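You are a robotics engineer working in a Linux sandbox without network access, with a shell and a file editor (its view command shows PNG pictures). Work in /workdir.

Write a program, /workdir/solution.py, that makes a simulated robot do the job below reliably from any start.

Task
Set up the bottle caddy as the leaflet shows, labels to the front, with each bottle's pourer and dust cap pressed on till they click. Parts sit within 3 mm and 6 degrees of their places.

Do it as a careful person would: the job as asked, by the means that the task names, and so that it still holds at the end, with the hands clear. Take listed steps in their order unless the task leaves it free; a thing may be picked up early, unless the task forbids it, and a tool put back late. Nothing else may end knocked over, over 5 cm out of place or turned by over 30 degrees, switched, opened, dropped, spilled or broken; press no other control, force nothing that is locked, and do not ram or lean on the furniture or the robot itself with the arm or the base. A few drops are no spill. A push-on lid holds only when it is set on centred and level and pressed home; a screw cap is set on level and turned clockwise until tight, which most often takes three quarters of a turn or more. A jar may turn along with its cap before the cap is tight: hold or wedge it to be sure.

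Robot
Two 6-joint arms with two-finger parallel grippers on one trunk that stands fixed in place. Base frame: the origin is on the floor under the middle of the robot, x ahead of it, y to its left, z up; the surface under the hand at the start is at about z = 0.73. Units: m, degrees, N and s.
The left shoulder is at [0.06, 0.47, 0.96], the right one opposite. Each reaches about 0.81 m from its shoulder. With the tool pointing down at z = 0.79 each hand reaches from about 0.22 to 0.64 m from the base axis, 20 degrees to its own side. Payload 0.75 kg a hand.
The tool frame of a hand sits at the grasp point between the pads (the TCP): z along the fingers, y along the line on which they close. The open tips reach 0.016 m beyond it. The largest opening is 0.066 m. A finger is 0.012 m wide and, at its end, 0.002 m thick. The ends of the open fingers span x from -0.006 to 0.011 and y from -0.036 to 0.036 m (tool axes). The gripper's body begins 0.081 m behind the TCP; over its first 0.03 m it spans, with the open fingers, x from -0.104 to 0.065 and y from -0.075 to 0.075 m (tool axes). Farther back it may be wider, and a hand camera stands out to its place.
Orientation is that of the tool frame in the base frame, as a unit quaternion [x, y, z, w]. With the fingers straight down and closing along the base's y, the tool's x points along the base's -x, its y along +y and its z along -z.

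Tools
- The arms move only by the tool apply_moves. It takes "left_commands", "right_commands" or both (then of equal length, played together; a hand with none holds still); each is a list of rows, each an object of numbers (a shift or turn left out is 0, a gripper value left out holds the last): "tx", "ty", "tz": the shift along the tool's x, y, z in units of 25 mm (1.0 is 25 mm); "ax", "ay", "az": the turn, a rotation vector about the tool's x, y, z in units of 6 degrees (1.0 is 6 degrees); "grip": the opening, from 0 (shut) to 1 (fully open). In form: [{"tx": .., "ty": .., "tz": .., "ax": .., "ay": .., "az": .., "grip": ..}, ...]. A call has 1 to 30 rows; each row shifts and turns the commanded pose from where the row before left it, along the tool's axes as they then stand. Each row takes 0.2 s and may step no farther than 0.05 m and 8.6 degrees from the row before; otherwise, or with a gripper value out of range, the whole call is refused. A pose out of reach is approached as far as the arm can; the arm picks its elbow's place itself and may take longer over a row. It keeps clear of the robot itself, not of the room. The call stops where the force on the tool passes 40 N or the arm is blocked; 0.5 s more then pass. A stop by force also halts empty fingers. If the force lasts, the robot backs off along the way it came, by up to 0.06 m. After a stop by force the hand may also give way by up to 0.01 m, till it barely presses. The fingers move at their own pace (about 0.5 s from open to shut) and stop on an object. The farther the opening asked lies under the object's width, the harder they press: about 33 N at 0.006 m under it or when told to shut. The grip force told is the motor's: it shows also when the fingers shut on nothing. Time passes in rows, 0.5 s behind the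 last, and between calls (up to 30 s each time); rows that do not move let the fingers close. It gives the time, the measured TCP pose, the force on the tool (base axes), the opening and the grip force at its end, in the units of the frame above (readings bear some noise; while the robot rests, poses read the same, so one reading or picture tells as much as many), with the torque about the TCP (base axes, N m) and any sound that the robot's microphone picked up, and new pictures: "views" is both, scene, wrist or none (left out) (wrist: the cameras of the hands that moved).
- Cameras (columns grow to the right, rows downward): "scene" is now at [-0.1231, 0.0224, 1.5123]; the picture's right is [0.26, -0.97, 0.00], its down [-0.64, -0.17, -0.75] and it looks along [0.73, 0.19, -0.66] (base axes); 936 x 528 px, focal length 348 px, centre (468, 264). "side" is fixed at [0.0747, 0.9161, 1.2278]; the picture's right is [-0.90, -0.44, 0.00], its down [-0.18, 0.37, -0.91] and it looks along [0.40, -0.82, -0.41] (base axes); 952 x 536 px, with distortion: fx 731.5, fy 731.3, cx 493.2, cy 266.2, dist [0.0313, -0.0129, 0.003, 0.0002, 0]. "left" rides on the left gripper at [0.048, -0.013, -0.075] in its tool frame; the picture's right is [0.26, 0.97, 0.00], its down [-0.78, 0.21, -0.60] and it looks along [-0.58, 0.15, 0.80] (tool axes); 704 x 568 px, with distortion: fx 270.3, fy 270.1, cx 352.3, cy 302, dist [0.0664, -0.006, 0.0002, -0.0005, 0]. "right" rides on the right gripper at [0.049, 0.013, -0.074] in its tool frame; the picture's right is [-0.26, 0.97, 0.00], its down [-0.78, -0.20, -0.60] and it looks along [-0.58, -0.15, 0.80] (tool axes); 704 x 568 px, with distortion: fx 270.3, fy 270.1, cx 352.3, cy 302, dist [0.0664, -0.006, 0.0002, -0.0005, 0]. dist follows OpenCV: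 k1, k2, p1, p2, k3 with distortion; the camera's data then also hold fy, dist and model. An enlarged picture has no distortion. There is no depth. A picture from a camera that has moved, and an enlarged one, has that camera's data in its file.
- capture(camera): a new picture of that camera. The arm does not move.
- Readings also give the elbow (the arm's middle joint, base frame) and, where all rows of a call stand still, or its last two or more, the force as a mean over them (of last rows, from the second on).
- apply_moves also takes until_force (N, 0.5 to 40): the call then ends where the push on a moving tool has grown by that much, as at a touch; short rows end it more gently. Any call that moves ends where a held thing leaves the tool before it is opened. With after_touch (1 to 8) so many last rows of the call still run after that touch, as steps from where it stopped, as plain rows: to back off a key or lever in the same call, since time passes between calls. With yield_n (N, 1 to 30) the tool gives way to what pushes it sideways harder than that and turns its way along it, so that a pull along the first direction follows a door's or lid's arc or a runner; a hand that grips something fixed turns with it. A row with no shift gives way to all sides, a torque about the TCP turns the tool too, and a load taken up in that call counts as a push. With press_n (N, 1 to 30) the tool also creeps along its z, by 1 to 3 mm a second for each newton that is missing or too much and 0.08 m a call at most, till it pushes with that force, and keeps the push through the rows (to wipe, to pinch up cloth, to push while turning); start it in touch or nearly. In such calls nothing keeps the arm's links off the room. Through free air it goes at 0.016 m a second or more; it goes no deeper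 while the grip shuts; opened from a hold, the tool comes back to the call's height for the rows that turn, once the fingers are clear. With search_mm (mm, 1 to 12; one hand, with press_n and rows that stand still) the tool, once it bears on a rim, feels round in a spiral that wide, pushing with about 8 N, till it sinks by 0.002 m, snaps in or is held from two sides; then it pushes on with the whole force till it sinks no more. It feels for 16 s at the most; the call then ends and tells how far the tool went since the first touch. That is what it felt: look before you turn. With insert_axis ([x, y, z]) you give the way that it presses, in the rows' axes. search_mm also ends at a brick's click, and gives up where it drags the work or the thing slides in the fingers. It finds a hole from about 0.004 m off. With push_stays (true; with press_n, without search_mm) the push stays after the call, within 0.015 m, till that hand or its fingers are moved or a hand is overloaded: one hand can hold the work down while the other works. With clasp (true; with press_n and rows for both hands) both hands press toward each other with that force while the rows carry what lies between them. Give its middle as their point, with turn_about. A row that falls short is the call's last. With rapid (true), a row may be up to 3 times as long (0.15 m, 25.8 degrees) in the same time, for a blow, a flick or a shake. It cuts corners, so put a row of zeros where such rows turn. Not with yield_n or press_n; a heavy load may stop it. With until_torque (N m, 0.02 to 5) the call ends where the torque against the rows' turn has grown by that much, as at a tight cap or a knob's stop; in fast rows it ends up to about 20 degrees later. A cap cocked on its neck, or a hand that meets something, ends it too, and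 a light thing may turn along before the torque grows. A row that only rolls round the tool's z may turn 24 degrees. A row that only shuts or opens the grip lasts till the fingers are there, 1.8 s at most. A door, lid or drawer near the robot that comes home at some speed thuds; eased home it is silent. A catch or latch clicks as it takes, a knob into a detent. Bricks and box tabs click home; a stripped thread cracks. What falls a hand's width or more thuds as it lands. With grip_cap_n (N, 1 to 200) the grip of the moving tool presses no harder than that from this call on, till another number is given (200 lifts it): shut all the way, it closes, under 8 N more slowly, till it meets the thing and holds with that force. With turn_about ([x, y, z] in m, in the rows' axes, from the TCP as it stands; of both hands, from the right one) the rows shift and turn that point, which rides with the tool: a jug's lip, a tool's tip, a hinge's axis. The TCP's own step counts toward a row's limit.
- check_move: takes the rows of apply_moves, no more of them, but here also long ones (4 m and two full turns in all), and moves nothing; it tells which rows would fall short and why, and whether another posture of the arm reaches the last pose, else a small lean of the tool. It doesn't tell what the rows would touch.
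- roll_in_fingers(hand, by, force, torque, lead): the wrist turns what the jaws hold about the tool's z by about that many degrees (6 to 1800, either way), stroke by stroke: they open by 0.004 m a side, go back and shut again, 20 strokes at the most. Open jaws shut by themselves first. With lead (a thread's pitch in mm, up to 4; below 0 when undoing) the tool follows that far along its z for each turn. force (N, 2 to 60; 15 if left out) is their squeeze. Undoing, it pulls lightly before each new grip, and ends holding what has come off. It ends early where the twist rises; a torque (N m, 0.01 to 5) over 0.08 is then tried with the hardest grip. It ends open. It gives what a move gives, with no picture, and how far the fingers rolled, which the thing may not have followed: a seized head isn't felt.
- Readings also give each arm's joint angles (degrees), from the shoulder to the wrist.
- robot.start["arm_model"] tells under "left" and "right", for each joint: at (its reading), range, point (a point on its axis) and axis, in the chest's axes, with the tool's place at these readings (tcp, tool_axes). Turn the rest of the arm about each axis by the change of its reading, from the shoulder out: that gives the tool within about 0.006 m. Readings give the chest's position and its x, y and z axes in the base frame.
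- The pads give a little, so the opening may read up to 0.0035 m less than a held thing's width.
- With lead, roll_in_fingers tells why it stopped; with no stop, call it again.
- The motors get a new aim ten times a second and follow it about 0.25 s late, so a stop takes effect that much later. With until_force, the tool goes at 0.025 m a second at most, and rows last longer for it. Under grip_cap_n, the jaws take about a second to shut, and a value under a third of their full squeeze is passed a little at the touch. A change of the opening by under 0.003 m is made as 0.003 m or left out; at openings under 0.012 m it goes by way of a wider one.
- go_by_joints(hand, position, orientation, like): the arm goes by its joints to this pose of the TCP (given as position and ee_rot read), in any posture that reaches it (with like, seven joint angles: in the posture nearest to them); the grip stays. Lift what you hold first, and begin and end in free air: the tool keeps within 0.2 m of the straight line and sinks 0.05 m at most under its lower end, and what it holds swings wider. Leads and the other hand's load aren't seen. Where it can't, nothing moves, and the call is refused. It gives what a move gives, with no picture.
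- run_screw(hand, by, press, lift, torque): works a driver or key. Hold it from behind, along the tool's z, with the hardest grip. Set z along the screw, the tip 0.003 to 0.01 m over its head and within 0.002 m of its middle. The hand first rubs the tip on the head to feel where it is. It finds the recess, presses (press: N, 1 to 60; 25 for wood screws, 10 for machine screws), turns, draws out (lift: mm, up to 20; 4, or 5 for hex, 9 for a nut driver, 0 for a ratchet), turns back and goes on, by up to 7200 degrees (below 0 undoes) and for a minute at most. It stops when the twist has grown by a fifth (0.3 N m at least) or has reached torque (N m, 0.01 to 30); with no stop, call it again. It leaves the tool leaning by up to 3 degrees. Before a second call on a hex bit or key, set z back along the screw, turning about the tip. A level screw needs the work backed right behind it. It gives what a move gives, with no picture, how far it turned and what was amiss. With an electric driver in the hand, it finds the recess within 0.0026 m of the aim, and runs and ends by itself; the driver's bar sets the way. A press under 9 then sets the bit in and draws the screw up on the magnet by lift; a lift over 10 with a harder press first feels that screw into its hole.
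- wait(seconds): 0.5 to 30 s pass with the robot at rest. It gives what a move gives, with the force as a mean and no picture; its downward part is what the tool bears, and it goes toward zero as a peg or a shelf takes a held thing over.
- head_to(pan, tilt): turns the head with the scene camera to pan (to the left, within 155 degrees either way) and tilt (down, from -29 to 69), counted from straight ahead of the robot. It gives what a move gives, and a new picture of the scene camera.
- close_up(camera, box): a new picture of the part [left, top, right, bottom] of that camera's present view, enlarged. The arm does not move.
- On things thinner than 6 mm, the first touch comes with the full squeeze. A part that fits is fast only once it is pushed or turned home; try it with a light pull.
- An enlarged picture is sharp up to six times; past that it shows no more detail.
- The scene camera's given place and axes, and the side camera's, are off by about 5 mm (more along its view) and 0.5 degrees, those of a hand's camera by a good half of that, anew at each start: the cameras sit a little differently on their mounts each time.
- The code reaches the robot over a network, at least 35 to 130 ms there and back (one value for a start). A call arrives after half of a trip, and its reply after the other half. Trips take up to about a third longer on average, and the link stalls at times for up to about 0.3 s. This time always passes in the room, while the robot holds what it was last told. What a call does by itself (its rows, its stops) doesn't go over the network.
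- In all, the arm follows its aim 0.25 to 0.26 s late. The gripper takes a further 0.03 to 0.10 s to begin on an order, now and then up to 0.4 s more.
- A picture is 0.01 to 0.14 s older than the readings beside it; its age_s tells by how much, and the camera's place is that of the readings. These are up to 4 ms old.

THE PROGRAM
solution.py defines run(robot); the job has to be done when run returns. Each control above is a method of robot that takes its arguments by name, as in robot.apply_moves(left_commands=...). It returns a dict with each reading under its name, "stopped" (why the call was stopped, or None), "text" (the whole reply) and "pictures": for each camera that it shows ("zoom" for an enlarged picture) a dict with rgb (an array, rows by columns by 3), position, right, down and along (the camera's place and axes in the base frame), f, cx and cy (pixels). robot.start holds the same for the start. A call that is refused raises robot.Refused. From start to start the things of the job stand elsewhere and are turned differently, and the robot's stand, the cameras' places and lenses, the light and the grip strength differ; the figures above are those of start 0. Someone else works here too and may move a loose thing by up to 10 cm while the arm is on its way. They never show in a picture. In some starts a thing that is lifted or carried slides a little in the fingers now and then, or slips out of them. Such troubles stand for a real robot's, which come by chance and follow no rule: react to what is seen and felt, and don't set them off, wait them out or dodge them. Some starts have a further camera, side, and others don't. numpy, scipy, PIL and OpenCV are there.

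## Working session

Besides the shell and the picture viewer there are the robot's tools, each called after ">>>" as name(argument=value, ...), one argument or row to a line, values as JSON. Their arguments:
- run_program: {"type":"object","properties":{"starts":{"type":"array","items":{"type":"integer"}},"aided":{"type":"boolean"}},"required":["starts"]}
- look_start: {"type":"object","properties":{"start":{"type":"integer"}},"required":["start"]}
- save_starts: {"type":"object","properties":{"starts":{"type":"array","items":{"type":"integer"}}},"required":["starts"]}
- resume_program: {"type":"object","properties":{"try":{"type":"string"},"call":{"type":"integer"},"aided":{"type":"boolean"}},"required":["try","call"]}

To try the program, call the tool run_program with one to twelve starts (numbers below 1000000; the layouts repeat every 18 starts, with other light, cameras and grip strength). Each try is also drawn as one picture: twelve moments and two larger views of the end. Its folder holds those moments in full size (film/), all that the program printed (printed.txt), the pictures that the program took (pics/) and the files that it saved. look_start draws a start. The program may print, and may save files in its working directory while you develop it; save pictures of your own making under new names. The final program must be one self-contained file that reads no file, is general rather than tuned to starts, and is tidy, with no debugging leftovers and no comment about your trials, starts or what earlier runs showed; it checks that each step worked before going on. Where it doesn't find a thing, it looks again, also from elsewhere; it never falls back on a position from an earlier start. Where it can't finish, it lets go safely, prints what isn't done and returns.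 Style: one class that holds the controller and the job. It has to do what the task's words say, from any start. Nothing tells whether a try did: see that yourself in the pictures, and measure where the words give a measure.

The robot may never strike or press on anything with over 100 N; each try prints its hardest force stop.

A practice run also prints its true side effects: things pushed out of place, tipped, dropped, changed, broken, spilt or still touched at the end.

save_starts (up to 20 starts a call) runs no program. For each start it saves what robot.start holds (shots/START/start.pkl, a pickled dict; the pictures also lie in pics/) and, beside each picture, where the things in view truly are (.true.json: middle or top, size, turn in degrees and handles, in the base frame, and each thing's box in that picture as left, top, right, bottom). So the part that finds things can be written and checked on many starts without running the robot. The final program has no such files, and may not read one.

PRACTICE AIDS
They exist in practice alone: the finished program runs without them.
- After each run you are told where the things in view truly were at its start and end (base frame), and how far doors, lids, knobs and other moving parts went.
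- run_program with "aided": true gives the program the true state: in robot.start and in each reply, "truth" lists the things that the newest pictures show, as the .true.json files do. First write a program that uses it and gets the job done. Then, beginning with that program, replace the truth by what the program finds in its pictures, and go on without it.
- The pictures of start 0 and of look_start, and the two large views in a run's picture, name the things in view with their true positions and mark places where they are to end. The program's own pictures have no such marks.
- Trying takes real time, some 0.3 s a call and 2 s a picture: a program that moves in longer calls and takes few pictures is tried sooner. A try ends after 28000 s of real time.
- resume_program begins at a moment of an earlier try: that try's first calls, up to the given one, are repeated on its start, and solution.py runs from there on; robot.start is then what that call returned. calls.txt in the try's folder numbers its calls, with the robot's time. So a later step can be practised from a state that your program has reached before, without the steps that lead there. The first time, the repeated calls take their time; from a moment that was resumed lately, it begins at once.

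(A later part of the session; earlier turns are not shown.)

```bash
cd /workdir && cat src/g_plan.py; cat exp/mock.py; cat lg.sh
```

```text
# ---------------------------------------------------------------- clearance, routes and grasps

FIXTURES = [solid(grid((0, 1200), (-1200, 1200), (600, 726))), solid(grid((-200, 178), (-620, 620), (700, 835)))]
AMPLE = 25 * MM


def clearance(hand, path, balls, obstacles):
    """For each set of joint angles, how far the forearm and the balls (tool axes) stay from the obstacles."""
    poses, points, _ = linkage(hand, np.asarray(path))
    elbow, wrist = points[:, 2], points[:, 3]
    arm = np.concatenate([np.linspace(elbow, wrist, 8, axis=1), carry(poses, [-0.155 * EZ])], axis=1)
    centres = np.concatenate([carry(poses, balls[:, :3]), arm], axis=1)
    radii = np.r_[balls[:, 3], np.full(9, 48 * MM)]
    result = np.full(len(poses), AMPLE)
    x, y, z = np.moveaxis(centres, 2, 0).copy()
    for obstacle in obstacles:
        low, high = obstacle.corners.min(0)[:, None] - AMPLE - radii, obstacle.corners.max(0)[:, None] + AMPLE + radii
        step, ball = np.nonzero((z < high[2]) & (x > low[0]) & (x < high[0]) & (y > low[1]) & (y < high[1]))
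        depth = obstacle.planes[:, :3] @ centres[step, ball].T + obstacle.planes[:, 3:]
        np.minimum.at(result, step, depth.max(0) - radii[ball])
    return result


def raised(hand, q, height, back):
    """The posture with the tool turned the same way, at least at this height, and nearer to the shoulder."""
    pose = tool_pose(hand, q)
    wrist = pose[:3, 3] - WRIST_TO_TCP * pose[:3, 2] - SHOULDER[hand]
    up, out = wrist[2] + max(0, height - pose[2, 3]), np.hypot(*wrist[:2])
    pull = out - np.clip(out - back, 0.22, np.sqrt(max(0.578 ** 2 - up ** 2, 0.05)))
    return np.clip(joints_for(hand, shifted(pose, np.r_[-pull * unit(wrist[:2]), up - wrist[2]])),
                   JOINT_LOW - 3 * DEG, JOINT_HIGH + 3 * DEG)


def levelled(hand, path, upward):
    """The path with the wrist bent so that the given direction (tool axes) keeps pointing up, and the lean left."""
    path = path.copy()
    for _ in range(8):
        poses, _, axes = linkage(hand, path)
        up = poses[:, :3, :3] @ upward
        slope = np.cross(axes[:, 3:], up[:, None])
        step = np.linalg.solve(slope @ slope.transpose(0, 2, 1) + 0.03 * np.eye(3), slope @ (EZ - up)[..., None])
        path[1:-1, 3:] += np.clip(step[1:-1, :, 0], -0.3, 0.3)
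        path[1:-1] = np.clip(path[1:-1], JOINT_LOW - 6 * DEG, JOINT_HIGH + 4 * DEG)
    return path, np.arccos(min(up[:, 2].min(), 1))


def upright_bottle(hand, q, held):
    """Whether the hand holds a bottle that is to stay upright on its way between these postures."""
    return held and held.shape.kind == "bottle" and (tool_pose(hand, q) @ held.pose)[..., 2, 2].min() > 0.94


def at_heights(hand, path, heights):
    """The path with the tool at these heights, if the arm can follow that; else as it is."""
    poses = tool_pose(hand, path)
    poses[:, 2, 3] = heights
    moved = joints_for(hand, poses)
    return moved if joint_room(moved).min() > -7 * DEG and abs(np.diff(moved, axis=0)).max() < 12 * DEG else path


def find_route(hand, start, goal, gap, held, obstacles, wished_height):
    """The path of joint angles that keeps well clear, else the one that keeps clearest; None if none does."""
    ends, balls = np.array([start, goal]), hand_balls(round(gap, 3))
    if held:
        balls = np.vstack([balls, np.pad(carry(held.pose, held.shape.corners), ((0, 0), (0, 1)))])
    at_ends, places = clearance(hand, ends, balls, obstacles), tool_pose(hand, ends)[:, :3, 3]
    best, least_lack = None, 12 * MM
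    heights = {min(places[:, 2].max() + rise, 1.11) for rise in (0, 0.015, 0.035, 0.06, 0.09, 0.13, 0.18, 0.24, 0.3)}
    heights = sorted({0, *heights} if held else (0, 0.82, 0.86, 0.9, 0.94, 0.98, 1.02, 1.06, 1.11))
    detours = sorted(itertools.product((0, 0.06, 0.14, -0.08), heights),
                     key=lambda detour: abs(detour[1] - wished_height) + (0.1 if held else 20) * abs(detour[0]))
    for back, height in detours:
        corners = np.array([start, *(raised(hand, q, height, pull) for q, pull in ((start, 0), (start, back), (goal, back), (goal, 0))), goal])
        path, levels = np.hsplit(np.vstack([np.linspace(a, b, 2 + int(abs((b - a) * (4, 4, 3, 1, 1.5, 1, 0)).max() / (4 * DEG)))
                                            for a, b in itertools.pairwise(np.c_[corners, tool_pose(hand, corners)[:, 2, 3]])]), [6])
        path, lean = levelled(hand, path, held.pose[:3, 2]) if upright_bottle(hand, ends, held) else (path, 0)
        if held:
            path = at_heights(hand, path, levels[:, 0])
        away = np.linalg.norm(tool_pose(hand, path)[:, None, :2, 3] - places[:, :2], axis=2)
        wanted = np.minimum((at_ends - 1 * MM + 0.2 * away).min(1), 17 * MM)
        room = clearance(hand, path, balls, obstacles)
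        lack = max((wanted - room).max(), 11 * MM * (lean > 22 * DEG))
        if lack < least_lack and room.min() > min(0, at_ends.min() - 1 * MM):
            best, least_lack = path, lack
        if least_lack <= 0:
            break
    return best


def paced(hand, path, stride):
    """The path cut into steps of at most this length, which begin and end gently."""
    poses = tool_pose(hand, path)
    effort = np.maximum(np.linalg.norm(np.diff(poses[:, :3, 3], axis=0), axis=1), 0.22 * abs(np.diff(path, axis=0)).max(1))
    covered = np.r_[0, np.cumsum(effort + 1e-9)]
    count = int(covered[-1] / stride) + 4
    speed = np.minimum(np.minimum(np.arange(1, count + 1), np.arange(count, 0, -1)), 3)
    return np.transpose([np.interp(np.cumsum(speed) / speed.sum() * covered[-1], covered, angles) for angles in path.T])


RELAY_COST = 5.0


def squared(shape, pose):
    """A round part's pose, rolled about its axis till its y is level."""
    if shape.turns:
        return pose
    axis = pose[:3, 2]
    x = unit(np.cross(EY if abs(axis[2]) > 0.95 else np.cross(EZ, axis), axis))
    return frame(pose[:3, 3], np.c_[x, np.cross(axis, x), axis])


def tool_costs(hand, grasp, tools, obstacles):
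    """How awkward it is to take or leave a part with the tool in each of these poses; infinite where impossible."""
    costs, level = np.full(tools.shape[:-2], np.inf), (abs(tools[..., 2, 1]) < 0.45) & (tools[..., 2, 2] < -0.05)
    low, high = (joints_for(hand, shifted(tools[level], lift)) for lift in (0, grasp.up))
    room = np.minimum(joint_room(low), joint_room(high)) * (abs(high - low).max(1) < 35 * DEG)
    clear, reached = np.zeros(len(room)), room > 0
    clear[reached] = np.minimum(*(clearance(hand, q[reached], hand_balls(grasp.opening), obstacles) for q in (low, high)))
    lean = np.arccos(np.clip(-tools[level][:, 2, 2], -1, 1))
    cost = (lean / (35 * DEG)) ** 2 + 3 * ramp(-room, -12 * DEG, 0) ** 2 + 6 * ramp(-clear, -10 * MM, 0) ** 2
    cost += 0.1 * (low[:, 3] ** 2 + low[:, 5] ** 2) + 12 * ramp(abs(tools[level][:, 2, 1]), 0.1, 0.22)
    costs[level] = np.where(clear > 0, cost, np.inf)
    return costs


def stance_cost(grasp, pose):
    return grasp.costs[0 if pose[2, 2] < 0.8 else 1 if pose[2, 3] < TABLE + 5 * MM else 2]


def grasp_costs(shape, pose, obstacles):
    """The costs of having the part in this pose, for each hand, each grasp's tilts, and each heading."""
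    return np.array([np.vstack([tool_costs(hand, grasp, squared(shape, pose) @ grasp.tools, obstacles) + stance_cost(grasp, pose)
                                for grasp in shape.grasps]) for hand in SIDES])


def free_spots(obstacles):
    """Places on the table, between the arms, with room around them."""
    cells = grid(np.arange(0.27, 0.46, 0.03), np.arange(-0.3, 0.31, 0.03), [TABLE])
    room = distance_to([part for part in obstacles if part.corners[:, 2].max() > TABLE], cells + 0.01 * EZ)
    wishes = np.vstack([grid((0.3, 0.39), (-0.12, 0, 0.12), [TABLE]), grid([0.33], (-0.27, 0.27), [TABLE])])
    best = np.unique([(np.linalg.norm(cells - wish, axis=1) + 2 * np.maximum(0.08 - room, 0) + (room < 0.05)).argmin()
                      for wish in wishes])
    return cells[best[room[best] >= 0.05]]


def relay_stops(shape, lying, obstacles):
    """The ways to leave the part on a free spot of the table for a new grip, with their costs."""
    for spot in free_spots(obstacles):
        costs = grasp_costs(shape, frame(spot), obstacles)
        for count, yaw in enumerate(HEADINGS if shape.turns else [0]):
            yield frame(spot, about(EZ, yaw)), np.roll(costs, -count, axis=2)
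        for yaw in HEADINGS[::3] if lying else []:
            pose = resting(shape, spot, about(EZ, yaw) @ about(EY, 90 * DEG))
            costs = grasp_costs(shape, pose, obstacles)
            for count in range(0, 24, 6 if shape.turns else 24):
                yield pose @ frame(axes=about(EZ, HEADINGS[count])), np.roll(costs, -count, axis=2)


def transfers(shape, pose, goals, obstacles):
    """The first legs of the ways, direct or by relays, to bring a part to one of the goals; the best come first."""
    def any_heading(costs):
        return costs if shape.turns else costs.min(-1, keepdims=True)

    grips = [(grasp, tools) for grasp in shape.grasps for tools in grasp.tools]
    askew = np.where([np.arange(len(HEADINGS)) % grasp.stride for grasp, _ in grips], np.inf, 0)
    start = grasp_costs(shape, pose, obstacles) + askew
    stops = [(goal, grasp_costs(shape, goal, obstacles)) for goal in goals]
    if min((any_heading(start) + costs).min() for _, costs in stops) > start.min() + RELAY_COST / 2:
        stops += relay_stops(shape, pose[2, 2] < 0.8, obstacles)
    tables = any_heading(np.array([costs for _, costs in stops]) + askew)
    to_go = np.where(np.arange(len(stops)) < len(goals), 0, np.inf)[:, None, None, None]
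    for _ in range(4):
        onward = tables + (tables + to_go).min(0)
        to_go[len(goals):] = onward[len(goals):].min((1, 2, 3), keepdims=True) + RELAY_COST
    total, via = start + (tables + to_go).min(0), np.broadcast_to((tables + to_go).argmin(0), start.shape)
    for hand, grip, heading in zip(*np.unravel_index(np.argsort(total, axis=None)[:40], total.shape)):
        if np.isfinite(total[hand, grip, heading]):
            grasp, tools = grips[grip]
            yield Record(hand=list(SIDES)[hand], grasp=grasp, grip=tools[heading], stop=stops[via[hand, grip, heading]][0])


def ways_down(hand, held, stops, near, obstacles):
    """The stops at which the hand can leave what it holds, each with the tool's pose; the best come first."""
    rolls = frame(axes=about(EZ, np.zeros(1) if held.shape.turns else np.arange(72) * 5 * DEG))
    tools = np.array(stops)[:, None] @ rolls @ inverse(held.pose)
    costs = tool_costs(hand, held.grasp, tools, obstacles) + 0.5 * np.tanh(5 * abs(joints_for(hand, tools) - near).max(-1))
    costs += [[stance_cost(held.grasp, stop)] for stop in stops]
    order = zip(*np.unravel_index(np.argsort(costs, axis=None)[:12], costs.shape))
    return [(stops[stop], tools[stop, roll]) for stop, roll in order if np.isfinite(costs[stop, roll])]


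def vantages(lens, point, toward, distance, screens, obstacles):
    """Postures from which a hand's camera sees the point from about that direction: (merit, hand, joint angles)."""
    ways = unit(spokes(12)[:, None] + np.tan(np.array([30, 42, 55, 68, 82]) * DEG)[:, None] * EZ).reshape(-1, 3)
    ways = ways[[not hidden(point + distance * way, point[None], screens, 2 * MM)[0] for way in ways]]
    axes = tool_axes(HEADINGS, np.arange(-60, 61, 15)[:, None] * DEG).reshape(-1, 3, 3)
    tools = frame(point + distance * ways[:, None] - axes @ lens.mount[:3, 3], axes).reshape(-1, 4, 4)
    q, local = joints_for(lens.camera, tools), np.einsum("nji,nj->ni", tools[:, :3, :3], point - tools[:, :3, 3])
    central = unit(local - lens.mount[:3, 3]) @ lens.mount[:3, 2]
    usable = (joint_room(q) > 0) & (central > 0.76) & ~hidden(lens.mount[:3, 3], local, hand_solids(WIDEST), 12 * MM)
    merit = np.repeat(ways @ toward, len(axes)) + 0.8 * central - 0.15 * hidden(lens.mount[:3, 3], local, hand_solids(WIDEST), 24 * MM)
    best = np.flatnonzero(usable)[np.argsort(-merit[usable])[:600]]
    best = best[clearance(lens.camera, q[best], hand_balls(WIDEST), obstacles) > 18 * MM]
    return [(merit[k], lens.camera, q[k]) for k in best[:1]]
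# kinematic mock: no pictures; fit/find answer from a toy world. usage: mock.py layouts seed faultrate
from S import *
import sys,os,time
import S
W=Record(); HS={}
def fit(views,shape,expected,doubt,screens):
    t=next(t for t in W.j.things if t.shape is shape); p=W.pose(t.name); d=np.linalg.norm(carry(p,shape.middle)-carry(expected,shape.middle))
    ok=d<14*MM and p[:3,2]@expected[:3,2]>.8
    if ok and not shape.turns: p=frame(p[:3,3],Rotation.align_vectors([p[:3,2]],[expected[:3,2]])[0].as_matrix()@expected[:3,:3])
    return Record(pose=p if ok else expected,doubt=doubt,sight=1,match=.8 if ok else .2,tint=.9,merit=1.7 if ok else .4)
S.fit=fit; S.outlines=lambda *a:[Record(share=1)]; S.read_label=lambda v,p,s:(None,p)
exec(compile(open('exp/dev.py').read(),'exp/dev.py','exec'),vars(S))
class Mock:
    class Refused(Exception): pass
    def __init__(s,l,seed,rate):
        s.start=pickle.load(open('/workdir/shots/0/start.pkl','rb')); s.rng=np.random.default_rng([l,seed]); s.rate=rate; s.t=0
        T=pickle.load(open(RUNS[l]+'/data.pkl','rb'))['T']; s.P={n:(None,truepose(T,n)) for n in NAMES}; s.snapped=set()
        s.cmd={h:read_pose(s.start,h) for h in SIDES}; s.at=dict(s.cmd); s.gap={h:WIDEST for h in SIDES}; s.width={}; W.pose=s.pose; s.events=[]
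    def pose(s,n):
        if n in SIDES: return s.at[n]
        b,p=s.P[n]; return p if b is None else s.pose(b)@p
    def held(s,h): return next((t for t in W.j.things if s.P[t.name][0]==h),None)
    def fault(s,k,name):
        if s.rng.random()<s.rate*k: s.events.append(name); S.say('** FAULT',name); return True
    def put(s,t,near,fallen):
        ob=[o for u in W.j.things if u is not t and s.P[u.name][0] is None for o in placed(u.shape.solids,s.pose(u.name))]
        for i in range(300):
            a=about(EZ,s.rng.uniform(0,7))@about(EY,np.pi/2) if fallen else about(EZ,s.rng.uniform(-.3,.3))@s.pose(t.name)[:3,:3]
            p=resting(t.shape,np.r_[near[:2]+s.rng.uniform(-1,1,2)*(.06+i*3e-4),TABLE],a); c=carry(p,np.vstack([t.shape.corners*k+t.shape.middle*(1-k) for k in np.linspace(0,1,9)]))
            if p[0,3]>.25 and min((np.c_[c,np.ones(len(c))]@o.planes.T).max(1).min() for o in ob)>12*MM: s.P[t.name]=(None,p); return
    def out(s,heard='',stopped=None):
        o=dict(time_s=s.t,heard=heard,stopped=stopped)
        for h in SIDES: o.update({h+'_position':s.at[h][:3,3],h+'_ee_rot':Rotation.from_matrix(s.at[h][:3,:3]).as_quat(),h+'_force':[0,0,0.],h+'_finger_gap':s.gap[h],h+'_grasp_force':33. if s.held(h) or s.gap[h]==0 else 0.})
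        return o
    def rest(s,h):
        q=joints_for(h,s.cmd[h]); t=s.held(h); s.at[h]=tool_pose(h,q+SAG[0]+SAG[1]*weight_torques(h,q,0)+weight_torques(h,q,2.*bool(t and t.shape.kind=='bottle'),0)/STIFFNESS-W.j.arms[h].trend*(FRICTION[0]+FRICTION[1]*abs(weight_torques(h,q,0))))
    def go_by_joints(s,hand,position,orientation,like):
        s.cmd[hand]=frame(position,Rotation.from_quat(orientation).as_matrix()); W.j.arms[hand].trend*=0; s.rest(hand); return s.out()
    def wait(s,seconds): return s.out()
    def apply_moves(s,**a):
        (k,rows),=[(k,r) for k,r in a.items() if k.endswith('commands')]; h=k[:-9]; heard=''; assert 1<=len(rows)<=30; s.t+=.2*len(rows)+.6; before=s.at[h]
        for r in rows:
            v=np.array([r.get(x,0) for x in('tx','ty','tz','ax','ay','az')])*np.repeat([25*MM,6*DEG],3); assert np.linalg.norm(v[:3])<=.05 and np.linalg.norm(v[3:])<=8.6*DEG
            s.cmd[h]=s.cmd[h]@nudged(np.eye(4),v)
            if s.held(h) and 'travel' in[f.f_code.co_name for f in map(sys._getframe,range(9))]: HS.setdefault(s.held(h).shape.kind,[]).append(carry(s.cmd[h]@s.P[s.held(h).name][1],s.held(h).shape.corners)[:,2].min()-TABLE)
        s.rest(h); t=s.held(h); far=np.linalg.norm(s.at[h][:3,3]-before[:3,3])>.1
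        if t:
            p=s.pose(t.name); seat=s.pose(t.base.name)@t.seat; over=np.linalg.norm(p[:2,3]-seat[:2,3])<4*MM and p[2,2]>.95
            loose=0 if t.base.name=='caddy' or t.name in s.snapped else 2*MM
            deep=seat[2,3]+loose-p[2,3] if over else TABLE-carry(p,t.shape.corners)[:,2].min()
            if deep>0: s.at[h]=shifted(s.at[h],deep*EZ)
        pr=[f for f in map(sys._getframe,range(7)) if f.f_code.co_name=='press']
        if pr:
            s.at[h]=before; u=t or min((u for u in W.j.things if u.base and u.base.name!='caddy' and s.P[u.name][0]==u.base.name),key=lambda u:np.linalg.norm(s.pose(u.name)[:3,3]-s.at[h][:3,3]))
            if pr[0].f_locals['force']>17 and u.name not in s.snapped and u.name not in s.width: s.snapped.add(u.name); heard='snap'
        if 'grip' in rows[-1]:
            g=rows[-1]['grip']*WIDEST
            if t and g>s.gap[h]+2*MM:
                p=s.pose(t.name); s.width.pop(t.name,0)
                if over and p[2,3]-seat[2,3]<8*MM: s.P[t.name]=(t.base.name,t.seat)
                else:
                    if carry(p,t.shape.corners)[:,2].min()>TABLE+5*MM: s.events.append('RELEASED-HIGH '+t.name)
                    s.P[t.name]=(None,p)
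                t=None
            elif not t:
                t,s.gr=next(((u,G) for u in W.j.things if u.base for G in u.shape.grasps if g<G.width and np.linalg.norm(carry(s.pose(u.name),G.point)-carry(s.at[h],G.pads))<7*MM and (abs(s.pose(u.name)[:3,2]@s.at[h][:3,1])>.7)==(len(G.tools)==2)),(None,None))
                if t:
                    s.P[t.name]=(h,inverse(s.at[h])@s.pose(t.name))
                    if t.base.name!='caddy' and s.fault(2,'no snap '+t.name): s.width[t.name]=1
            s.gap[h]=s.gr.width-1.2*MM if t else g
        elif far and W.j.caddy.pose is not None:
            if t and s.fault(1,'drop '+t.name): s.put(t,s.at[h][:3,3],t.shape.kind!='bottle' or s.rng.random()<.5); s.gap[h]=0; return s.out('thud','the held thing left the tool')
            if t and s.fault(2,'slide '+t.name): c=frame(s.gr.pads); s.P[t.name]=(h,nudged(c,np.array([0,0,3*MM,0,8*DEG,0]))@inverse(c)@s.P[t.name][1])
            if s.fault(.2,'stop'): s.cmd[h]=shifted(s.cmd[h],3*MM*EZ); return s.out('','force')
            u=min((u for u in W.j.things[1:] if s.P[u.name][0] is None and 'pourer' not in u.name and u.name!='holder'),key=lambda u:np.linalg.norm(s.pose(u.name)[:2,3]-s.at[h][:2,3]))
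            if s.fault(.5,'move '+u.name): s.put(u,s.pose(u.name)[:3,3],False)
        return s.out(heard)
class M(S.J):
    def look(s,c,*a): S.D.V=[{}]; return Record(id=0,camera=c)
    def calibrate(s):
        for h in SIDES: s.swing(h,posture(h,PARK))
        return [0]
    def find(s,t,views): return [Record(pose=W.pose(t.name),colour=t.colour,match=1,tint=1)]
    find_fallen=find
for l in eval(sys.argv[1]):
    S.D.lines=[]; S.D.n=0; t0=time.time(); m=Mock(l,int(sys.argv[2]),float(sys.argv[3])); j=W.j=S.D.job=M(S.Spy(m)); S.print=lambda *a:S.say('PRINT',*a)
    try: j.run()
    except Exception: import traceback; print(traceback.format_exc()[-500:]); break
    open(f'/tmp/mock{l}.txt','w').write('\n'.join(S.D.lines)+'\n')
    bad=[t.name for t in j.things if t.base and (m.P[t.name][0]!=t.base.name or t.base.name!='caddy' and t.name not in m.snapped)]
    sb=[x.split('SETBACK')[1] for x in S.D.lines if 'SETBACK' in x]
    print(l,'OK' if not bad else f'BAD {len(bad)}',S.D.n,'calls',len(sb),'setbacks',*([m.events[:8],list(dict.fromkeys(sb))[-3:]] if bad or any('HIGH' in e for e in m.events) else [len(m.events),'faults']),round(time.time()-t0),'s',flush=True)

print({k:(len(v),np.percentile(v,[25,50,75,95]).round(3)/MM) for k,v in HS.items()})
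#!/bin/bash
# lg.sh run from to : brief log
awk -v a=${2:-0} -v b=${3:-99999} '$1>=a && $1<=b' runs/$1/log.txt | grep -v "settle\| at \[\|land\|enter\|fit#\|back_off\|  press \|heard snap" | sed 's/stopped in row.*hand): //; s/; the commanded.*//; s/\.[0-9]\([] ]\)/\1/g' | awk '{k=$3 $4 $5 $8} !(k==p && /NONE/) {print} {p=k}' | cut -c1-140
```

```bash
cd /workdir && cat src/b_shapes.py; sed -n 1,78p src/c_arm.py; cat S.py
```

```text
# ---------------------------------------------------------------- shapes (given in mm, standing on z = 0, front at -y)
# An edge sample is a row: point, direction, the normals of the two faces that meet there, when it shows,
# the colour on its inner side, and its weight. A mark is a row: point, colour, and 1 or -1 for has it or hasn't.

ANY, GREEN, RED, YELLOW, WINE, DARK, GREY, WHITE, PAPER = range(9)
ON_OUTLINE, AS_CREASE, FROM_FRONT = range(3)


def edge_rows(points, along, first, second, shows=AS_CREASE, colour=ANY, weight=1.0):
    count = len(points)
    vectors = [np.broadcast_to(unit(v), (count, 3)) for v in (along, first, second)]
    return np.hstack([np.asarray(points) * MM, *vectors, np.tile([shows, colour, weight], (count, 1))])


def line(start, end, first, second, pitch, **kind):
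    start, end = np.array(start, float), np.array(end, float)
    count = max(1, round(np.linalg.norm(end - start) / pitch))
    return edge_rows(start + np.outer((np.arange(count) + 0.5) / count, end - start), end - start, first, second, **kind)


def spokes(count, phase=0.0):
    angle = (np.arange(count) + phase) * 2 * np.pi / count
    return np.c_[np.cos(angle), np.sin(angle), np.zeros(count)]


def circle(centre, radius, first, second, pitch, **kind):
    """A level circle; its faces' normals are given as (outward, upward)."""
    out = spokes(max(12, round(2 * np.pi * radius / pitch)))
    return edge_rows(centre + radius * out, np.cross(EZ, out), *(out * a + EZ * b for a, b in (first, second)), **kind)


def rectangle(centre, half, first, second, pitch, **kind):
    """A level rectangle; its faces' normals are given as (outward, upward)."""
    rows = []
    for out in spokes(4):
        middle, reach = centre + out * np.r_[half, 0], np.cross(EZ, out) * np.r_[half, 0]
        rows.append(line(middle - reach, middle + reach, *(out * a + EZ * b for a, b in (first, second)), pitch, **kind))
    return np.vstack(rows)


def flank(low, high, pitch, core=(0, 0), **kind):
    """The outline of a cone from low to high, each (radius, z), or of a block's core rounded by that radius."""
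    rows = []
    for out, *faces in zip(spokes(32, 0.5), spokes(32), spokes(32, 1)):
        ends = [np.sign(out) * np.r_[core, 0] + radius * out + z * EZ for radius, z in (low, high)]
        normals = [face * (high[1] - low[1]) + EZ * (low[0] - high[0]) for face in faces]
        rows.append(line(*ends, *normals, pitch, shows=ON_OUTLINE, **kind))
    return np.vstack(rows)


def border(corners, pitch, **kind):
    """The border of a flat sheet whose corners run anticlockwise when seen from its front."""
    corners = np.array(corners, float)
    front = np.cross(corners[1] - corners[0], corners[2] - corners[1])
    return np.vstack([line(start, end, front, np.cross(end - start, front), pitch, shows=FROM_FRONT, **kind)
                      for start, end in zip(corners, np.roll(corners, -1, axis=0))])


def grid(xs, ys, zs):
    return np.array(list(itertools.product(xs, ys, zs)), float)


def rings(*profile, count=12):
    return np.vstack([radius * spokes(count) + z * EZ for radius, z in profile])


def marks(points, colour, sign=1):
    return np.c_[np.asarray(points) * MM, np.tile([colour, sign], (len(points), 1))]


def solid(*points):
    """The convex hull of the points: its corners and its planes (normal, offset; negative inside)."""
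    hull = ConvexHull(np.vstack(points) * MM)
    return Record(corners=hull.points[hull.vertices],
                  planes=hull.equations[np.unique(hull.equations.round(5), axis=0, return_index=True)[1]])


def placed(solids, pose):
    return [Record(corners=carry(pose, part.corners), planes=part.planes @ inverse(pose)) for part in solids]


def make_shape(edges, tells, solids, **traits):
    corners = np.vstack([part.corners for part in solids])
    return Record(edges=np.vstack(edges), marks=np.vstack(tells), solids=solids, corners=corners,
                  middle=(corners.min(0) + corners.max(0)) / 2, **traits)


TILTS, HEADINGS = np.arange(-19, 21)[:, None] * 9 * DEG, np.arange(24) * 15 * DEG


def tool_axes(heading, tilt):
    """The fingers point down, leaning by tilt toward the heading."""
    return about(EZ, heading) @ about(EY, np.pi - tilt)


def across(least=0, most=180):
    """The tool's axes for closing across a part's axis, with a tilt to it between these bounds."""
    return tool_axes(HEADINGS, TILTS[(abs(TILTS) > (least - 1) * DEG) & (abs(TILTS) < (most + 1) * DEG), None])


def grasp(height, reach, width, hover, axes, costs=(1, 0, 0), stride=1):
    """The pads take a part at this height on its axis, where it is this wide, and the tips reach this far past it.

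    The hand comes and goes by way of a place that is higher by hover. The costs tell how ill the grasp suits a part
    that has fallen, that stands on the table, and that stands on something else. Of the headings, it takes one in stride."""
    point, pads = height * MM * EZ, np.array([2, 0, 16 - reach]) * MM
    return Record(point=point, pads=pads, width=width * MM, opening=(width + 16) * MM, up=hover * MM * EZ,
                  tools=frame(point - axes @ pads, axes), costs=costs, stride=stride)


SQUARE_POCKETS = {GREEN: (-104, 0, 10), RED: (-34, 0, 10), YELLOW: (36, 0, 10)}
ROUND_POCKETS = {"large": ((96, 16, 24), 17.5, 40), "small": ((138, -16, 24), 14.5, 31)}


def caddy_shape():
    edges = [rectangle(36 * EZ, (160, 45), (1, 0), (0, 1), 6), flank((0, 6), (0, 34), 6, core=(160, 45))]
    for x, y, _ in SQUARE_POCKETS.values():
        edges += [rectangle((x, y, 34), (24, 24), (-1, 0), (-1, 1), 6),
                  rectangle((x, y, 36), (26, 26), (0, 1), (-1, 1), 6, shows=ON_OUTLINE)]
    for (x, y, _), radius, _ in ROUND_POCKETS.values():
        edges += [circle((x, y, 34), radius + 0.8, (-1, 0), (-1, 1), 6),
                  circle((x, y, 36), radius + 2.8, (0, 1), (-1, 1), 6, shows=ON_OUTLINE)]
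    along = np.linspace(-148, 148, 10)
    tells = [marks(grid(along, (-34, 34), [30]), DARK), marks(grid(along[::2], (-75, 75), [18]), DARK, -1),
             marks(grid((-185, 185), (-30, -15, 0, 15, 30), [18]), DARK, -1)]
    return make_shape(edges, tells, [solid(grid((-160, 160), (-45, 45), (0, 36)))], kind="caddy", turns=1, least_match=0.42)


def leaflet_shape():
    lean = about(EX, -30 * DEG).T
    sheet = np.array([(-210, 0, 6), (210, 0, 6), (210, 0, 303), (-210, 0, 303)]) @ lean
    across, up = np.linspace(-195, 195, 8), np.linspace(20, 285, 6)
    tells = [marks(grid(across, [0], up[[0, -1]]) @ lean, WHITE), marks(grid(across[[0, -1]], [0], up) @ lean, WHITE),
             marks(grid(across, [0], (-12, 322)) @ lean, WHITE, -1), marks(grid((-228, 228), [0], up) @ lean, WHITE, -1)]
    return make_shape([border(sheet, 10)], tells, [solid(sheet, grid((-210, 210), (0, 193), [0]))],
                      kind="leaflet", turns=1, least_match=0.45)


def holder_shape():
    along = np.linspace(-82, 82, 8)
    tells = [marks(grid((-19, 19), along, [24]), WHITE), marks(grid((-36, 36), along[1::2], [24]), WHITE, -1),
             marks(grid((-18, -6, 6, 18), (-102, 102), [24]), WHITE, -1)]
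    return make_shape([rectangle(24 * EZ, (25, 90), (1, 0), (0, 1), 4)], tells,
                      [solid(grid((-25, 25), (-90, 90), (0, 24)))], kind="holder", turns=2, least_match=0.45)


def label_marks(low, high):
    return grid((-12, -8, 8, 12), [-23], np.linspace(low, high, 3)) * MM


def bottle_shape(colour=None):
    """Without a colour: a bottle whose label hasn't been seen."""
    edges = [flank((5, 14), (5, 82), 4, core=(18, 18), weight=0.7), flank((12, 108), (12, 120), 2.5),
             circle(127 * EZ, 13.4, (1, 0), (1, 1), 1.5, shows=ON_OUTLINE), flank((13.4, 121), (13.4, 127), 1.5),
             circle(128 * EZ, 12.4, (1, 1), (0, 1), 1.5, shows=ON_OUTLINE),
             circle(128 * EZ, 10.2, (0, 1), (-1, 1), 2.5, weight=0.5)]
    for out in spokes(4):
        middle, reach = 23 * out + 84 * EZ, 18 * np.cross(EZ, out)
        edges.append(line(middle - reach, middle + reach, out, out + 0.8 * EZ, 2.5, shows=ON_OUTLINE))
    if colour:
        edges.append(border([(-16, -23, 64), (16, -23, 64), (16, -23, 80.5), (-16, -23, 80.5)], 2, colour=colour))
        edges += [line((x, -23, 38), (x, -23, 63), -EY, x * EX, 2, shows=FROM_FRONT) for x in (-16, 16)]
    body = np.vstack([grid((-23, 23), (-20, 20), (0, 84)), grid((-20, 20), (-23, 23), (0, 84))])
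    tells = [marks(rings((19, 40), (13, 62), (8, 72), count=8), WINE), marks(rings((52, 75), count=8), WINE, -1)]
    return make_shape(edges, tells, [solid(body, rings((13, 105), count=8)), solid(rings((13.4, 100), (13.4, 128)))],
                      kind="bottle", turns=1 if colour else 4, least_match=0.42, entry=26 * MM,
                      core=solid(body * (1, 1, 0.95)), colours=(WINE, GREY, GREEN, RED, YELLOW),
                      grasps=[grasp(122, 14, 26.8, 44, across(0, 99), (9, 0, 0)),
                              grasp(55, 12, 46, 80, across(27, 153), (1, 1, np.inf), 6)])


def pourer_shape(colour):
    collar = dict(shows=ON_OUTLINE, colour=colour)
    edges = [flank((14.5, 21.5), (14.5, 32), 1.5, colour=colour), circle(20 * EZ, 13, (1, -1), (0, -1), 1.5, **collar),
             circle(21.5 * EZ, 14.5, (1, 0), (1, -1), 1.5, **collar), circle(32 * EZ, 14.5, (1, 0), (6, 5), 1.5, **collar),
             circle(35 * EZ, 12, (6, 5), (0, 1), 1.5, **collar), circle(4 * EZ, 8.5, (1, 1), (1, -1), 2, shows=ON_OUTLINE),
             flank((4.2, 42), (3, 62), 3), flank((3, 62), (3, 72), 3), circle(72 * EZ, 2.3, (0, 1), (-1, 0), 0.8)]
    tells = [marks(rings((9, 28), count=12), colour), marks(rings((27, 28), count=8), colour, -1)]
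    solids = [solid(rings((6, 0), (8.5, 4), (8.5, 20))), solid(rings((13, 20), (14.5, 21.5), (14.5, 32), (12, 35))),
              solid(rings((5, 35), (3, 72), count=8))]
    return make_shape(edges, tells, solids, kind="pourer", turns=0, least_match=0.37, entry=20 * MM,
                      core=solids[1], colours=[colour], grasps=[grasp(28.5, 4.5, 29, 67, across())])


def cap_shape(colour):
    rim = dict(shows=ON_OUTLINE, colour=colour)
    edges = [flank((7.5, 0), (7.5, 20), 1, colour=colour), flank((7.5, 20), (5.5, 24), 1, colour=colour),
             circle(0 * EZ, 7.5, (1, 0), (0, -1), 1, **rim), circle(20 * EZ, 7.5, (1, 0), (2, 1), 1, **rim),
             circle(24 * EZ, 5.5, (2, 1), (0, 1), 1, **rim),
             circle(24 * EZ, 5.5, (0, 1), (2, 1), 1.5, shows=FROM_FRONT), circle(0 * EZ, 7.5, (0, -1), (1, 0), 2, shows=FROM_FRONT)]
    tells = [marks(rings((3, 7), (3, 17), count=6), colour), marks(rings((21, 12), count=12), colour, -1)]
    endwise = about(EZ, HEADINGS) @ about(EX, [[-np.pi / 2], [np.pi / 2]])
    body = solid(rings((7.5, 0), (7.5, 20), (5.5, 24)))
    return make_shape(edges, tells, [body], kind="cap", turns=0, least_match=0.35, entry=15 * MM, core=body, colours=[colour],
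                      grasps=[grasp(13, 6, 15, 35, across()), grasp(12, 4, 24, 35, endwise, (2, np.inf, np.inf))])


def measure_shape(radius, height):
    edges = [circle(height * EZ, radius - 0.5, (1, 0), (0, 1), 1.5), flank((radius, 2), (radius, height), 3, weight=0.5)]
    tells = [marks(rings((radius - 4, height), (5, height), count=8), GREY),
             marks(rings((radius + 6, height), count=12), GREY, -1)]
    body = solid(rings((radius, 0), (radius, height)))
    return make_shape(edges, tells, [body], kind="measure", turns=0, least_match=0.5, entry=12 * MM, core=body, colours=[GREY],
                      grasps=[grasp(height - 9, 8, 2 * radius, 33, across())])


# The hand in tool axes, as stacks of rectangles (z, x from, x to, y from, y to); a finger's y counts from its pad.
WIDEST = 66 * MM
FINGER = [(16, -3, 8, 0, 2), (-20, -18, 15, 3.5, 21), (-30, -23, 18, 4.5, 25), (-43, -28, 26, 6, 29), (-75, -23, 21, 7, 29)]
HAND_BODY = [[(-73, -24, 18, -76, 76), (-99, -36, 28, -76, 76)], [(-99, -44, 16, -22, 22), (-135, -44, 20, -22, 22)],
             [(-94, -106, -95, -25, 25), (-116, -116, -44, -25, 25), (-138, -90, -44, -25, 25)]]
HAND_CAMERA = [(-64, 44, 58, -28, 28), (-80, 36, 68, -30, 30), (-93, 16, 62, -26, 26)]


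def sections(stack):
    return [grid((x0, x1), (y0, y1), [z]) for z, x0, x1, y0, y1 in stack]


def finger_stack(side, gap):
    return (np.array(FINGER, float) + np.array([0, 0, 0, 1, 1]) * gap / MM / 2) * (1, 1, 1, side, side)


def hand_solids(gap):
    stacks = [finger_stack(-1, gap), finger_stack(1, gap), *HAND_BODY]
    return [solid(*pair) for stack in stacks for pair in itertools.pairwise(sections(stack))]


def skin(stack, pitch):
    """Points all over the surface of a stack."""
    points = []
    for upper, lower in itertools.pairwise(np.array(stack, float)):
        for z, x0, x1, y0, y1 in np.linspace(upper, lower, 2 + int((upper[0] - lower[0]) / pitch)):
            layer = grid(*(np.linspace(a, b, 2 + int(abs(b - a) / pitch)) for a, b in ((x0, x1), (y0, y1))), [z])
            points.append(layer[np.isin(layer[:, 0], (x0, x1)) | np.isin(layer[:, 1], (y0, y1)) | (z == stack[0][0])])
    return np.unique(np.vstack(points), axis=0) * MM


@functools.cache
def hand_balls(gap):
    """Small balls (centre, radius) that cover the hand, with more allowance the farther they are from the tips."""
    points = np.vstack([skin(finger_stack(side, gap), 11) for side in (-1, 1)]
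                       + [skin(stack, 22) for stack in (*HAND_BODY, HAND_CAMERA)])
    return np.c_[points, 0.05 * (16 * MM - points[:, 2])]


# ---------------------------------------------------------------- the arms
# The functions here take one set of joint angles (or one pose) or a whole stack of them.

SIDES = {"left": 1, "right": -1}
SHOULDER = {hand: np.array([0.06, 0.47 * side, 0.96]) for hand, side in SIDES.items()}
UPPER_ARM, FOREARM, WRIST_TO_TCP = 0.305853, 0.3, 0.19974
ELBOW_CRANK = np.arctan2(0.05955, 0.3)
# The ranges that are used: inside the joints' limits, and short of a straight elbow or wrist.
JOINT_LOW = np.array([-110, -60, 44, -150, 18, -166]) * DEG
JOINT_HIGH = np.array([110, 66, 160, 150, 119, 166]) * DEG
STIFFNESS = np.array([140, 240, 300, 78, 90, 20])
# How an arm differs from its readings: the joints' zeros, a shift of the tool, the camera's mount.
ZEROS, SHIFT, MOUNT = slice(0, 6), slice(6, 9), slice(9, 15)
ARM_ERROR_SIGMA = np.repeat([1.5 * DEG, 3 * DEG, 8 * MM, 3 * MM, 0.3 * DEG], 3)


def posture(hand, degrees):
    """Joint angles of either arm from those of the right one."""
    return np.array(degrees) * DEG * np.where([1, 0, 0, 1, 0, 1], -SIDES[hand], 1)


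def linkage(hand, q):
    """The tool's pose, a point on each joint's axis, and the axes."""
    q = np.moveaxis(q, -1, 0)
    plane = about(EZ, q[0])
    elbow = SHOULDER[hand] + UPPER_ARM * (plane @ about(EY, q[1] + ELBOW_CRANK))[..., 2]
    forearm = plane @ about(EY, q[1] + q[2]) @ about(EZ, q[3])
    wrist = elbow + FOREARM * forearm[..., 2]
    axes = forearm @ about(EY, q[4]) @ about(EZ, q[5])
    shoulder = np.broadcast_to(SHOULDER[hand], elbow.shape)
    return (frame(wrist + WRIST_TO_TCP * axes[..., 2], axes),
            np.stack([shoulder, shoulder, elbow, wrist, wrist, wrist], -2),
            np.stack([plane[..., 2], plane[..., 1], plane[..., 1], forearm[..., 2], forearm[..., 1], axes[..., 2]], -2))


def tool_pose(hand, q):
    return linkage(hand, q)[0]


def joints_for(hand, pose):
    """Inverse kinematics, elbow up; toward a pose out of reach the arm is stretched."""
    axes = pose[..., :3, :3]
    x, y, z = np.moveaxis(pose[..., :3, 3] - WRIST_TO_TCP * axes[..., 2] - SHOULDER[hand], -1, 0)
    bend = np.arccos(np.clip((x * x + y * y + z * z - UPPER_ARM ** 2 - FOREARM ** 2) / (2 * UPPER_ARM * FOREARM), -1, 1))
    lean = np.arctan2(np.hypot(x, y), z) - np.arctan2(FOREARM * np.sin(bend), UPPER_ARM + FOREARM * np.cos(bend))
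    rest = np.swapaxes(about(EZ, np.arctan2(y, x)) @ about(EY, lean + bend), -1, -2) @ axes
    return np.stack([np.arctan2(y, x), lean - ELBOW_CRANK, bend + ELBOW_CRANK,
                     np.arctan2(rest[..., 1, 2], rest[..., 0, 2]), np.arccos(np.clip(rest[..., 2, 2], -1, 1)),
                     np.arctan2(rest[..., 2, 1], -rest[..., 2, 0])], -1)


def joint_room(q):
    return np.minimum(q - JOINT_LOW, JOINT_HIGH - q).min(-1)


def weight_torques(hand, q, load, links=1.0):
    """What a load (N) at the TCP and the links' own weight put on each joint."""
    pose, points, axes = linkage(hand, q)
    _, shoulder, elbow, wrist = np.moveaxis(points, -2, 0)[:4]
    weights = [(1, 8 * links, (shoulder + elbow) / 2), (2, 7 * links, (elbow + wrist) / 2),
               (5, 9 * links, wrist + 0.07 * pose[..., :3, 2]), (5, load, pose[..., :3, 3])]
    return sum(weight * ((place[..., None, :] - points) * np.cross(axes, EZ)).sum(-1) * (np.arange(6) <= last)
               for last, weight, place in weights)


def read_pose(reply, hand):
    return frame(reply[f"{hand}_position"], Rotation.from_quat(reply[f"{hand}_ee_rot"]).as_matrix())


def true_joints(hand, reading, error):
    return joints_for(hand, shifted(reading, error[SHIFT])) + error[ZEROS]


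def reading_at(hand, q, error):
    """The pose that the robot reads when its joints truly stand at q."""
    return shifted(tool_pose(hand, q - error[ZEROS]), -error[SHIFT])
import glob
from u import *
for _f in sorted(glob.glob('/workdir/src/*.py')): exec(compile(open(_f).read(),_f,'exec'))
def loadlog(run):
    L=pickle.load(open(run+'/log.pkl','rb'))
    V=[]
    for e in L:
        if e['pic'] is None: continue
        v=make_view(e['pic'],'scene' if e['tag'].startswith('scene') else e['h'],e['r']); v.tag=e['tag']; v.r=e['r']; V.append(v)
    return V
def showerr(e):
    for h in SIDES: print(' ',h,'z',np.round(e[h][ZEROS]/DEG,2),'shift',np.round(e[h][SHIFT]/MM,1),'mount',np.round(e[h][MOUNT][:3]/MM,1),np.round(e[h][MOUNT][3:]/DEG,2))
    print('  scene',np.round(e['scene'][:3]/MM,1),np.round(e['scene'][3:]/DEG,2))
U6=np.r_[[MM]*3,[DEG]*3]
def calibrated(run):
    V=loadlog(run); e,P=pickle.load(open(run+'/err.pkl','rb'))
    for v in V: v.pose=camera_pose(v,e[v.camera])
    return V,e,P
def rectify(v,pose,o,a,b,ra,rb,s=3,grid=20,lines=True):
    A,B=np.meshgrid(np.arange(ra[0],ra[1],1/s),np.arange(rb[0],rb[1],1/s*np.sign(rb[1]-rb[0])))
    P=carry(pose,(np.array(o)+A[...,None]*np.array(a)+B[...,None]*np.array(b))*MM)
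    im=cv2.remap(bgr(v.rgb),project(v,P).astype(np.float32),None,cv2.INTER_CUBIC); im=(255*(im/255)**.65).astype(np.uint8); ov=im.copy()
    for x in range(-400,400,grid):
        X=int((x-ra[0])*s); Y=int((x-rb[0])*s*np.sign(rb[1]-rb[0]))
        cv2.line(ov,(X,0),(X,9999 if lines else 8),(0,255,0)); cv2.line(ov,(0,Y),(9999 if lines else 8,Y),(0,255,0))
        for i in(im,ov): cv2.putText(i,str(x),(X+1,12),0,.35,(255,255,0)); cv2.putText(i,str(x),(1,Y-1),0,.35,(255,255,0))
    return cv2.addWeighted(im,.7,ov,.3,0)
import tr
def tpose(t):
    return frame([*t['centre'][:2],t['foot_top_z'][0]],about(EZ,t['yaw']*DEG))
def draw(v,shape,pose,screens=(),im=None,col=(0,255,0)):
    im=bgr(v.rgb) if im is None else im
    for p in outline(v,shape,pose,screens).pixels: cv2.circle(im,(int(p[0]*16),int(p[1]*16)),9,col,-1,cv2.LINE_AA,4)
    return im
def gauged(s):
    V,e,P=calibrated(f'runs/007_start{s}'); T=tr.truth(s); G=tpose(T['bottle caddy'])@inverse(pickle.load(open(f'runs/007_start{s}/caddy.pkl','rb')))
    for v in V: v.pose=G@v.pose
    return V,T,carry(G,P)
def sideview(v,p,r,z,s,grid,lines=True):
    d=unit((v.pose[:3,3]-p)*[1,1,0]); return rectify(v,frame(p),[0,0,0],np.cross(EZ,d),EZ,(-r,r),z,s,grid,lines)
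RUNS={int(p.split('start')[1])%18:p for p in sorted(glob.glob('/workdir/runs/00[89]_start*'))}
def load(l,cal=True):
    D=pickle.load(open(RUNS[l]+'/data.pkl','rb')); V=[Record(**d) for d in D['V']]
    for v in V: v.rgb=cv2.imdecode(v.rgb,1)
    if cal:
        e,P,n=pickle.load(open(RUNS[l]+'/err.pkl','rb'))
        j=Record(errors=e,cameras={c:Record(white=np.full(3,170.)) for c in e})
        for v in V: CaddyJob.aimed(j,v)
        return V,D['T'],e,P,D['log']
    return V,D['T']
def draw(v,shape,pose,screens=[],im=None,col=(0,255,0),k=1):
    im=cv2.resize(bgr(v.rgb),None,fx=k,fy=k,interpolation=cv2.INTER_CUBIC) if im is None else im
    o=outline(v,shape,pose,screens)
    for p in ((o.pixels+.5)*k-.5 if o else []): cv2.circle(im,(int(p[0]*16),int(p[1]*16)),9,col,-1,cv2.LINE_AA,4)
    return im
def crop(v,shape,pose,screens=[],size=240,grow=1.35,dots=True):
    p=project(v,carry(pose,shape.corners)); c=(p.min(0)+p.max(0))/2; k=size/(np.ptp(p,axis=0).max()*grow)
    im=cv2.warpAffine(bgr(v.rgb),np.c_[np.eye(2)*k,size/2-k*c],(size,size),flags=cv2.INTER_CUBIC); im=(255*(im/255)**.7).astype(np.uint8)
    o=outline(v,shape,pose,screens)
    for p in ((o.pixels-c)*k+size/2 if o and dots else []): cv2.circle(im,(int(p[0]*16),int(p[1]*16)),7,(255,255,0),-1,cv2.LINE_AA,4)
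    return im
NAMES={'caddy':'bottle caddy','holder':'pourer holder','leaflet':'leaflet','green bottle':'square vermouth bottle','red bottle':'square red bitter bottle','yellow bottle':'square pimento dram bottle','large measure':'large thimble measure','small measure':'small thimble measure',**{c+' pourer':c+' pourer' for c in('green','red','yellow')},**{c+' cap':c+' dust cap' for c in('green','red','yellow')}}
COL=dict(green=GREEN,red=RED,yellow=YELLOW)
SH={'caddy':caddy_shape(),'holder':holder_shape(),'leaflet':leaflet_shape(),'large measure':measure_shape(17.5,40),'small measure':measure_shape(14.5,31)}
for c,k in COL.items(): SH.update({c+' bottle':bottle_shape(k),c+' pourer':pourer_shape(k),c+' cap':cap_shape(k)})
def truepose(T,n):
    t=T[NAMES[n]]
    if n=='leaflet': return tpose(t)@frame([0,-.1,0])
    if t['tilt']>45: return frame(t['centre'],about(EZ,t['yaw']*DEG)@about(EY,t['tilt']*DEG))@frame(-SH[n].middle)
    return tpose(t)
def balance(V):
    pts=grid(np.linspace(.25,.6,15),np.linspace(-.35,.35,29),[TABLE])
    for c in('scene','left','right'):
        vs=[v for v in V if v.camera==c]
        w=np.median(np.vstack([sample(v.rgb,project(v,pts)[None])[0][in_sight(v,pts,[])] for v in vs]),axis=0)/WOOD
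        for v in vs: v.white=w
def G(l):
    V,T,e,P,log=load(l); balance(V); g=pickle.load(open(RUNS[l]+'/gauge.pkl','rb'))
    for v in V: v.pose=g@v.pose; v.screens=placed(v.screens,g)
    return V,{n:truepose(T,n) for n in NAMES if NAMES[n] in T},carry(g,P)
def others(TP,n): return [s for k in TP if k!=n for s in placed(SH[k].solids,TP[k])]
def data(run):
    D=pickle.load(open(glob.glob(f'/workdir/runs/{run}*')[0]+'/data.pkl','rb')); D['V']=[Record(**d) for d in D['V']]
    for v in D['V']:
        v.rgb=cv2.imdecode(v.rgb,1); CaddyJob.aimed(Record(errors=D['errors'],cameras={v.camera:v}),v)
    return Record(**D)
class R_:
    def __init__(s,run):
        s.__dict__.update(pickle.load(open(glob.glob(f'/workdir/runs/{run}')[0]+'/data.pkl','rb'))); s.c={}
    def view(s,i):
        if i not in s.c:
            v=Record(**s.V[i]); v.rgb=cv2.imdecode(v.rgb,1); s.c[i]=CaddyJob.aimed(Record(errors=s.errors,cameras={c:Record(**d) for c,d in s.cameras.items()}),v)
        return s.c[i]
    def fit(s,k):
        f=Record(**s.fits[k]); f.V=[s.view(i) for i in f.views]; f.shape=SH.get(f.name) or bottle_shape(); f.screens=others(f.things,f.name); f.r=f.r and Record(**f.r); return f
    def show(s,*ks,size=380,cols=4,most=2,grow=1.3,dots=True):
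        ims=[]
        for k in ks:
            f=s.fit(k); p=f.r.pose if f.r else f.expected
            ims+=[crop(v,f.shape,p,f.screens,size,grow,dots) for v in (f.V if len(f.V)<=most else [e.view for e in outlines(f.V,f.shape,p,f.screens,most)])]
        mont(ims,cols,1,'v/a.png')
def case(R,k):
    f=Record(**R.finds[k]); fixed=('caddy','holder','leaflet'); f.V=[R.view(i) for i in f.views]; f.model=bottle_shape() if 'bottle' in f.name else SH[f.name]
    parts=[Record(**x) for x in f.old]+[s for n,p in f.things.items() if n not in fixed for s in placed(SH[n].solids,p)]
    f.changes=[(R.view(a),changed(R.view(a),R.view(b),parts)) for a,b in zip(f.zones,f.before)]; f.screens=others(f.things,f.name); f.c=np.array(f.truth['centre'])
    f.supports=[s for n in fixed[:2] for s in placed(SH[n].solids,f.things[n])]; return f
def around(v,c,r,size=300):
    p=project(v,c+r*grid((-1,1),(-1,1),(-.5,.5))); m=project(v,c[None])[0]; k=size/np.ptp(p,axis=0).max()
    return (255*(cv2.warpAffine(bgr(v.rgb),np.c_[np.eye(2)*k,size/2-k*m],(size,size),flags=cv2.INTER_CUBIC)/255)**.7).astype(np.uint8)
```

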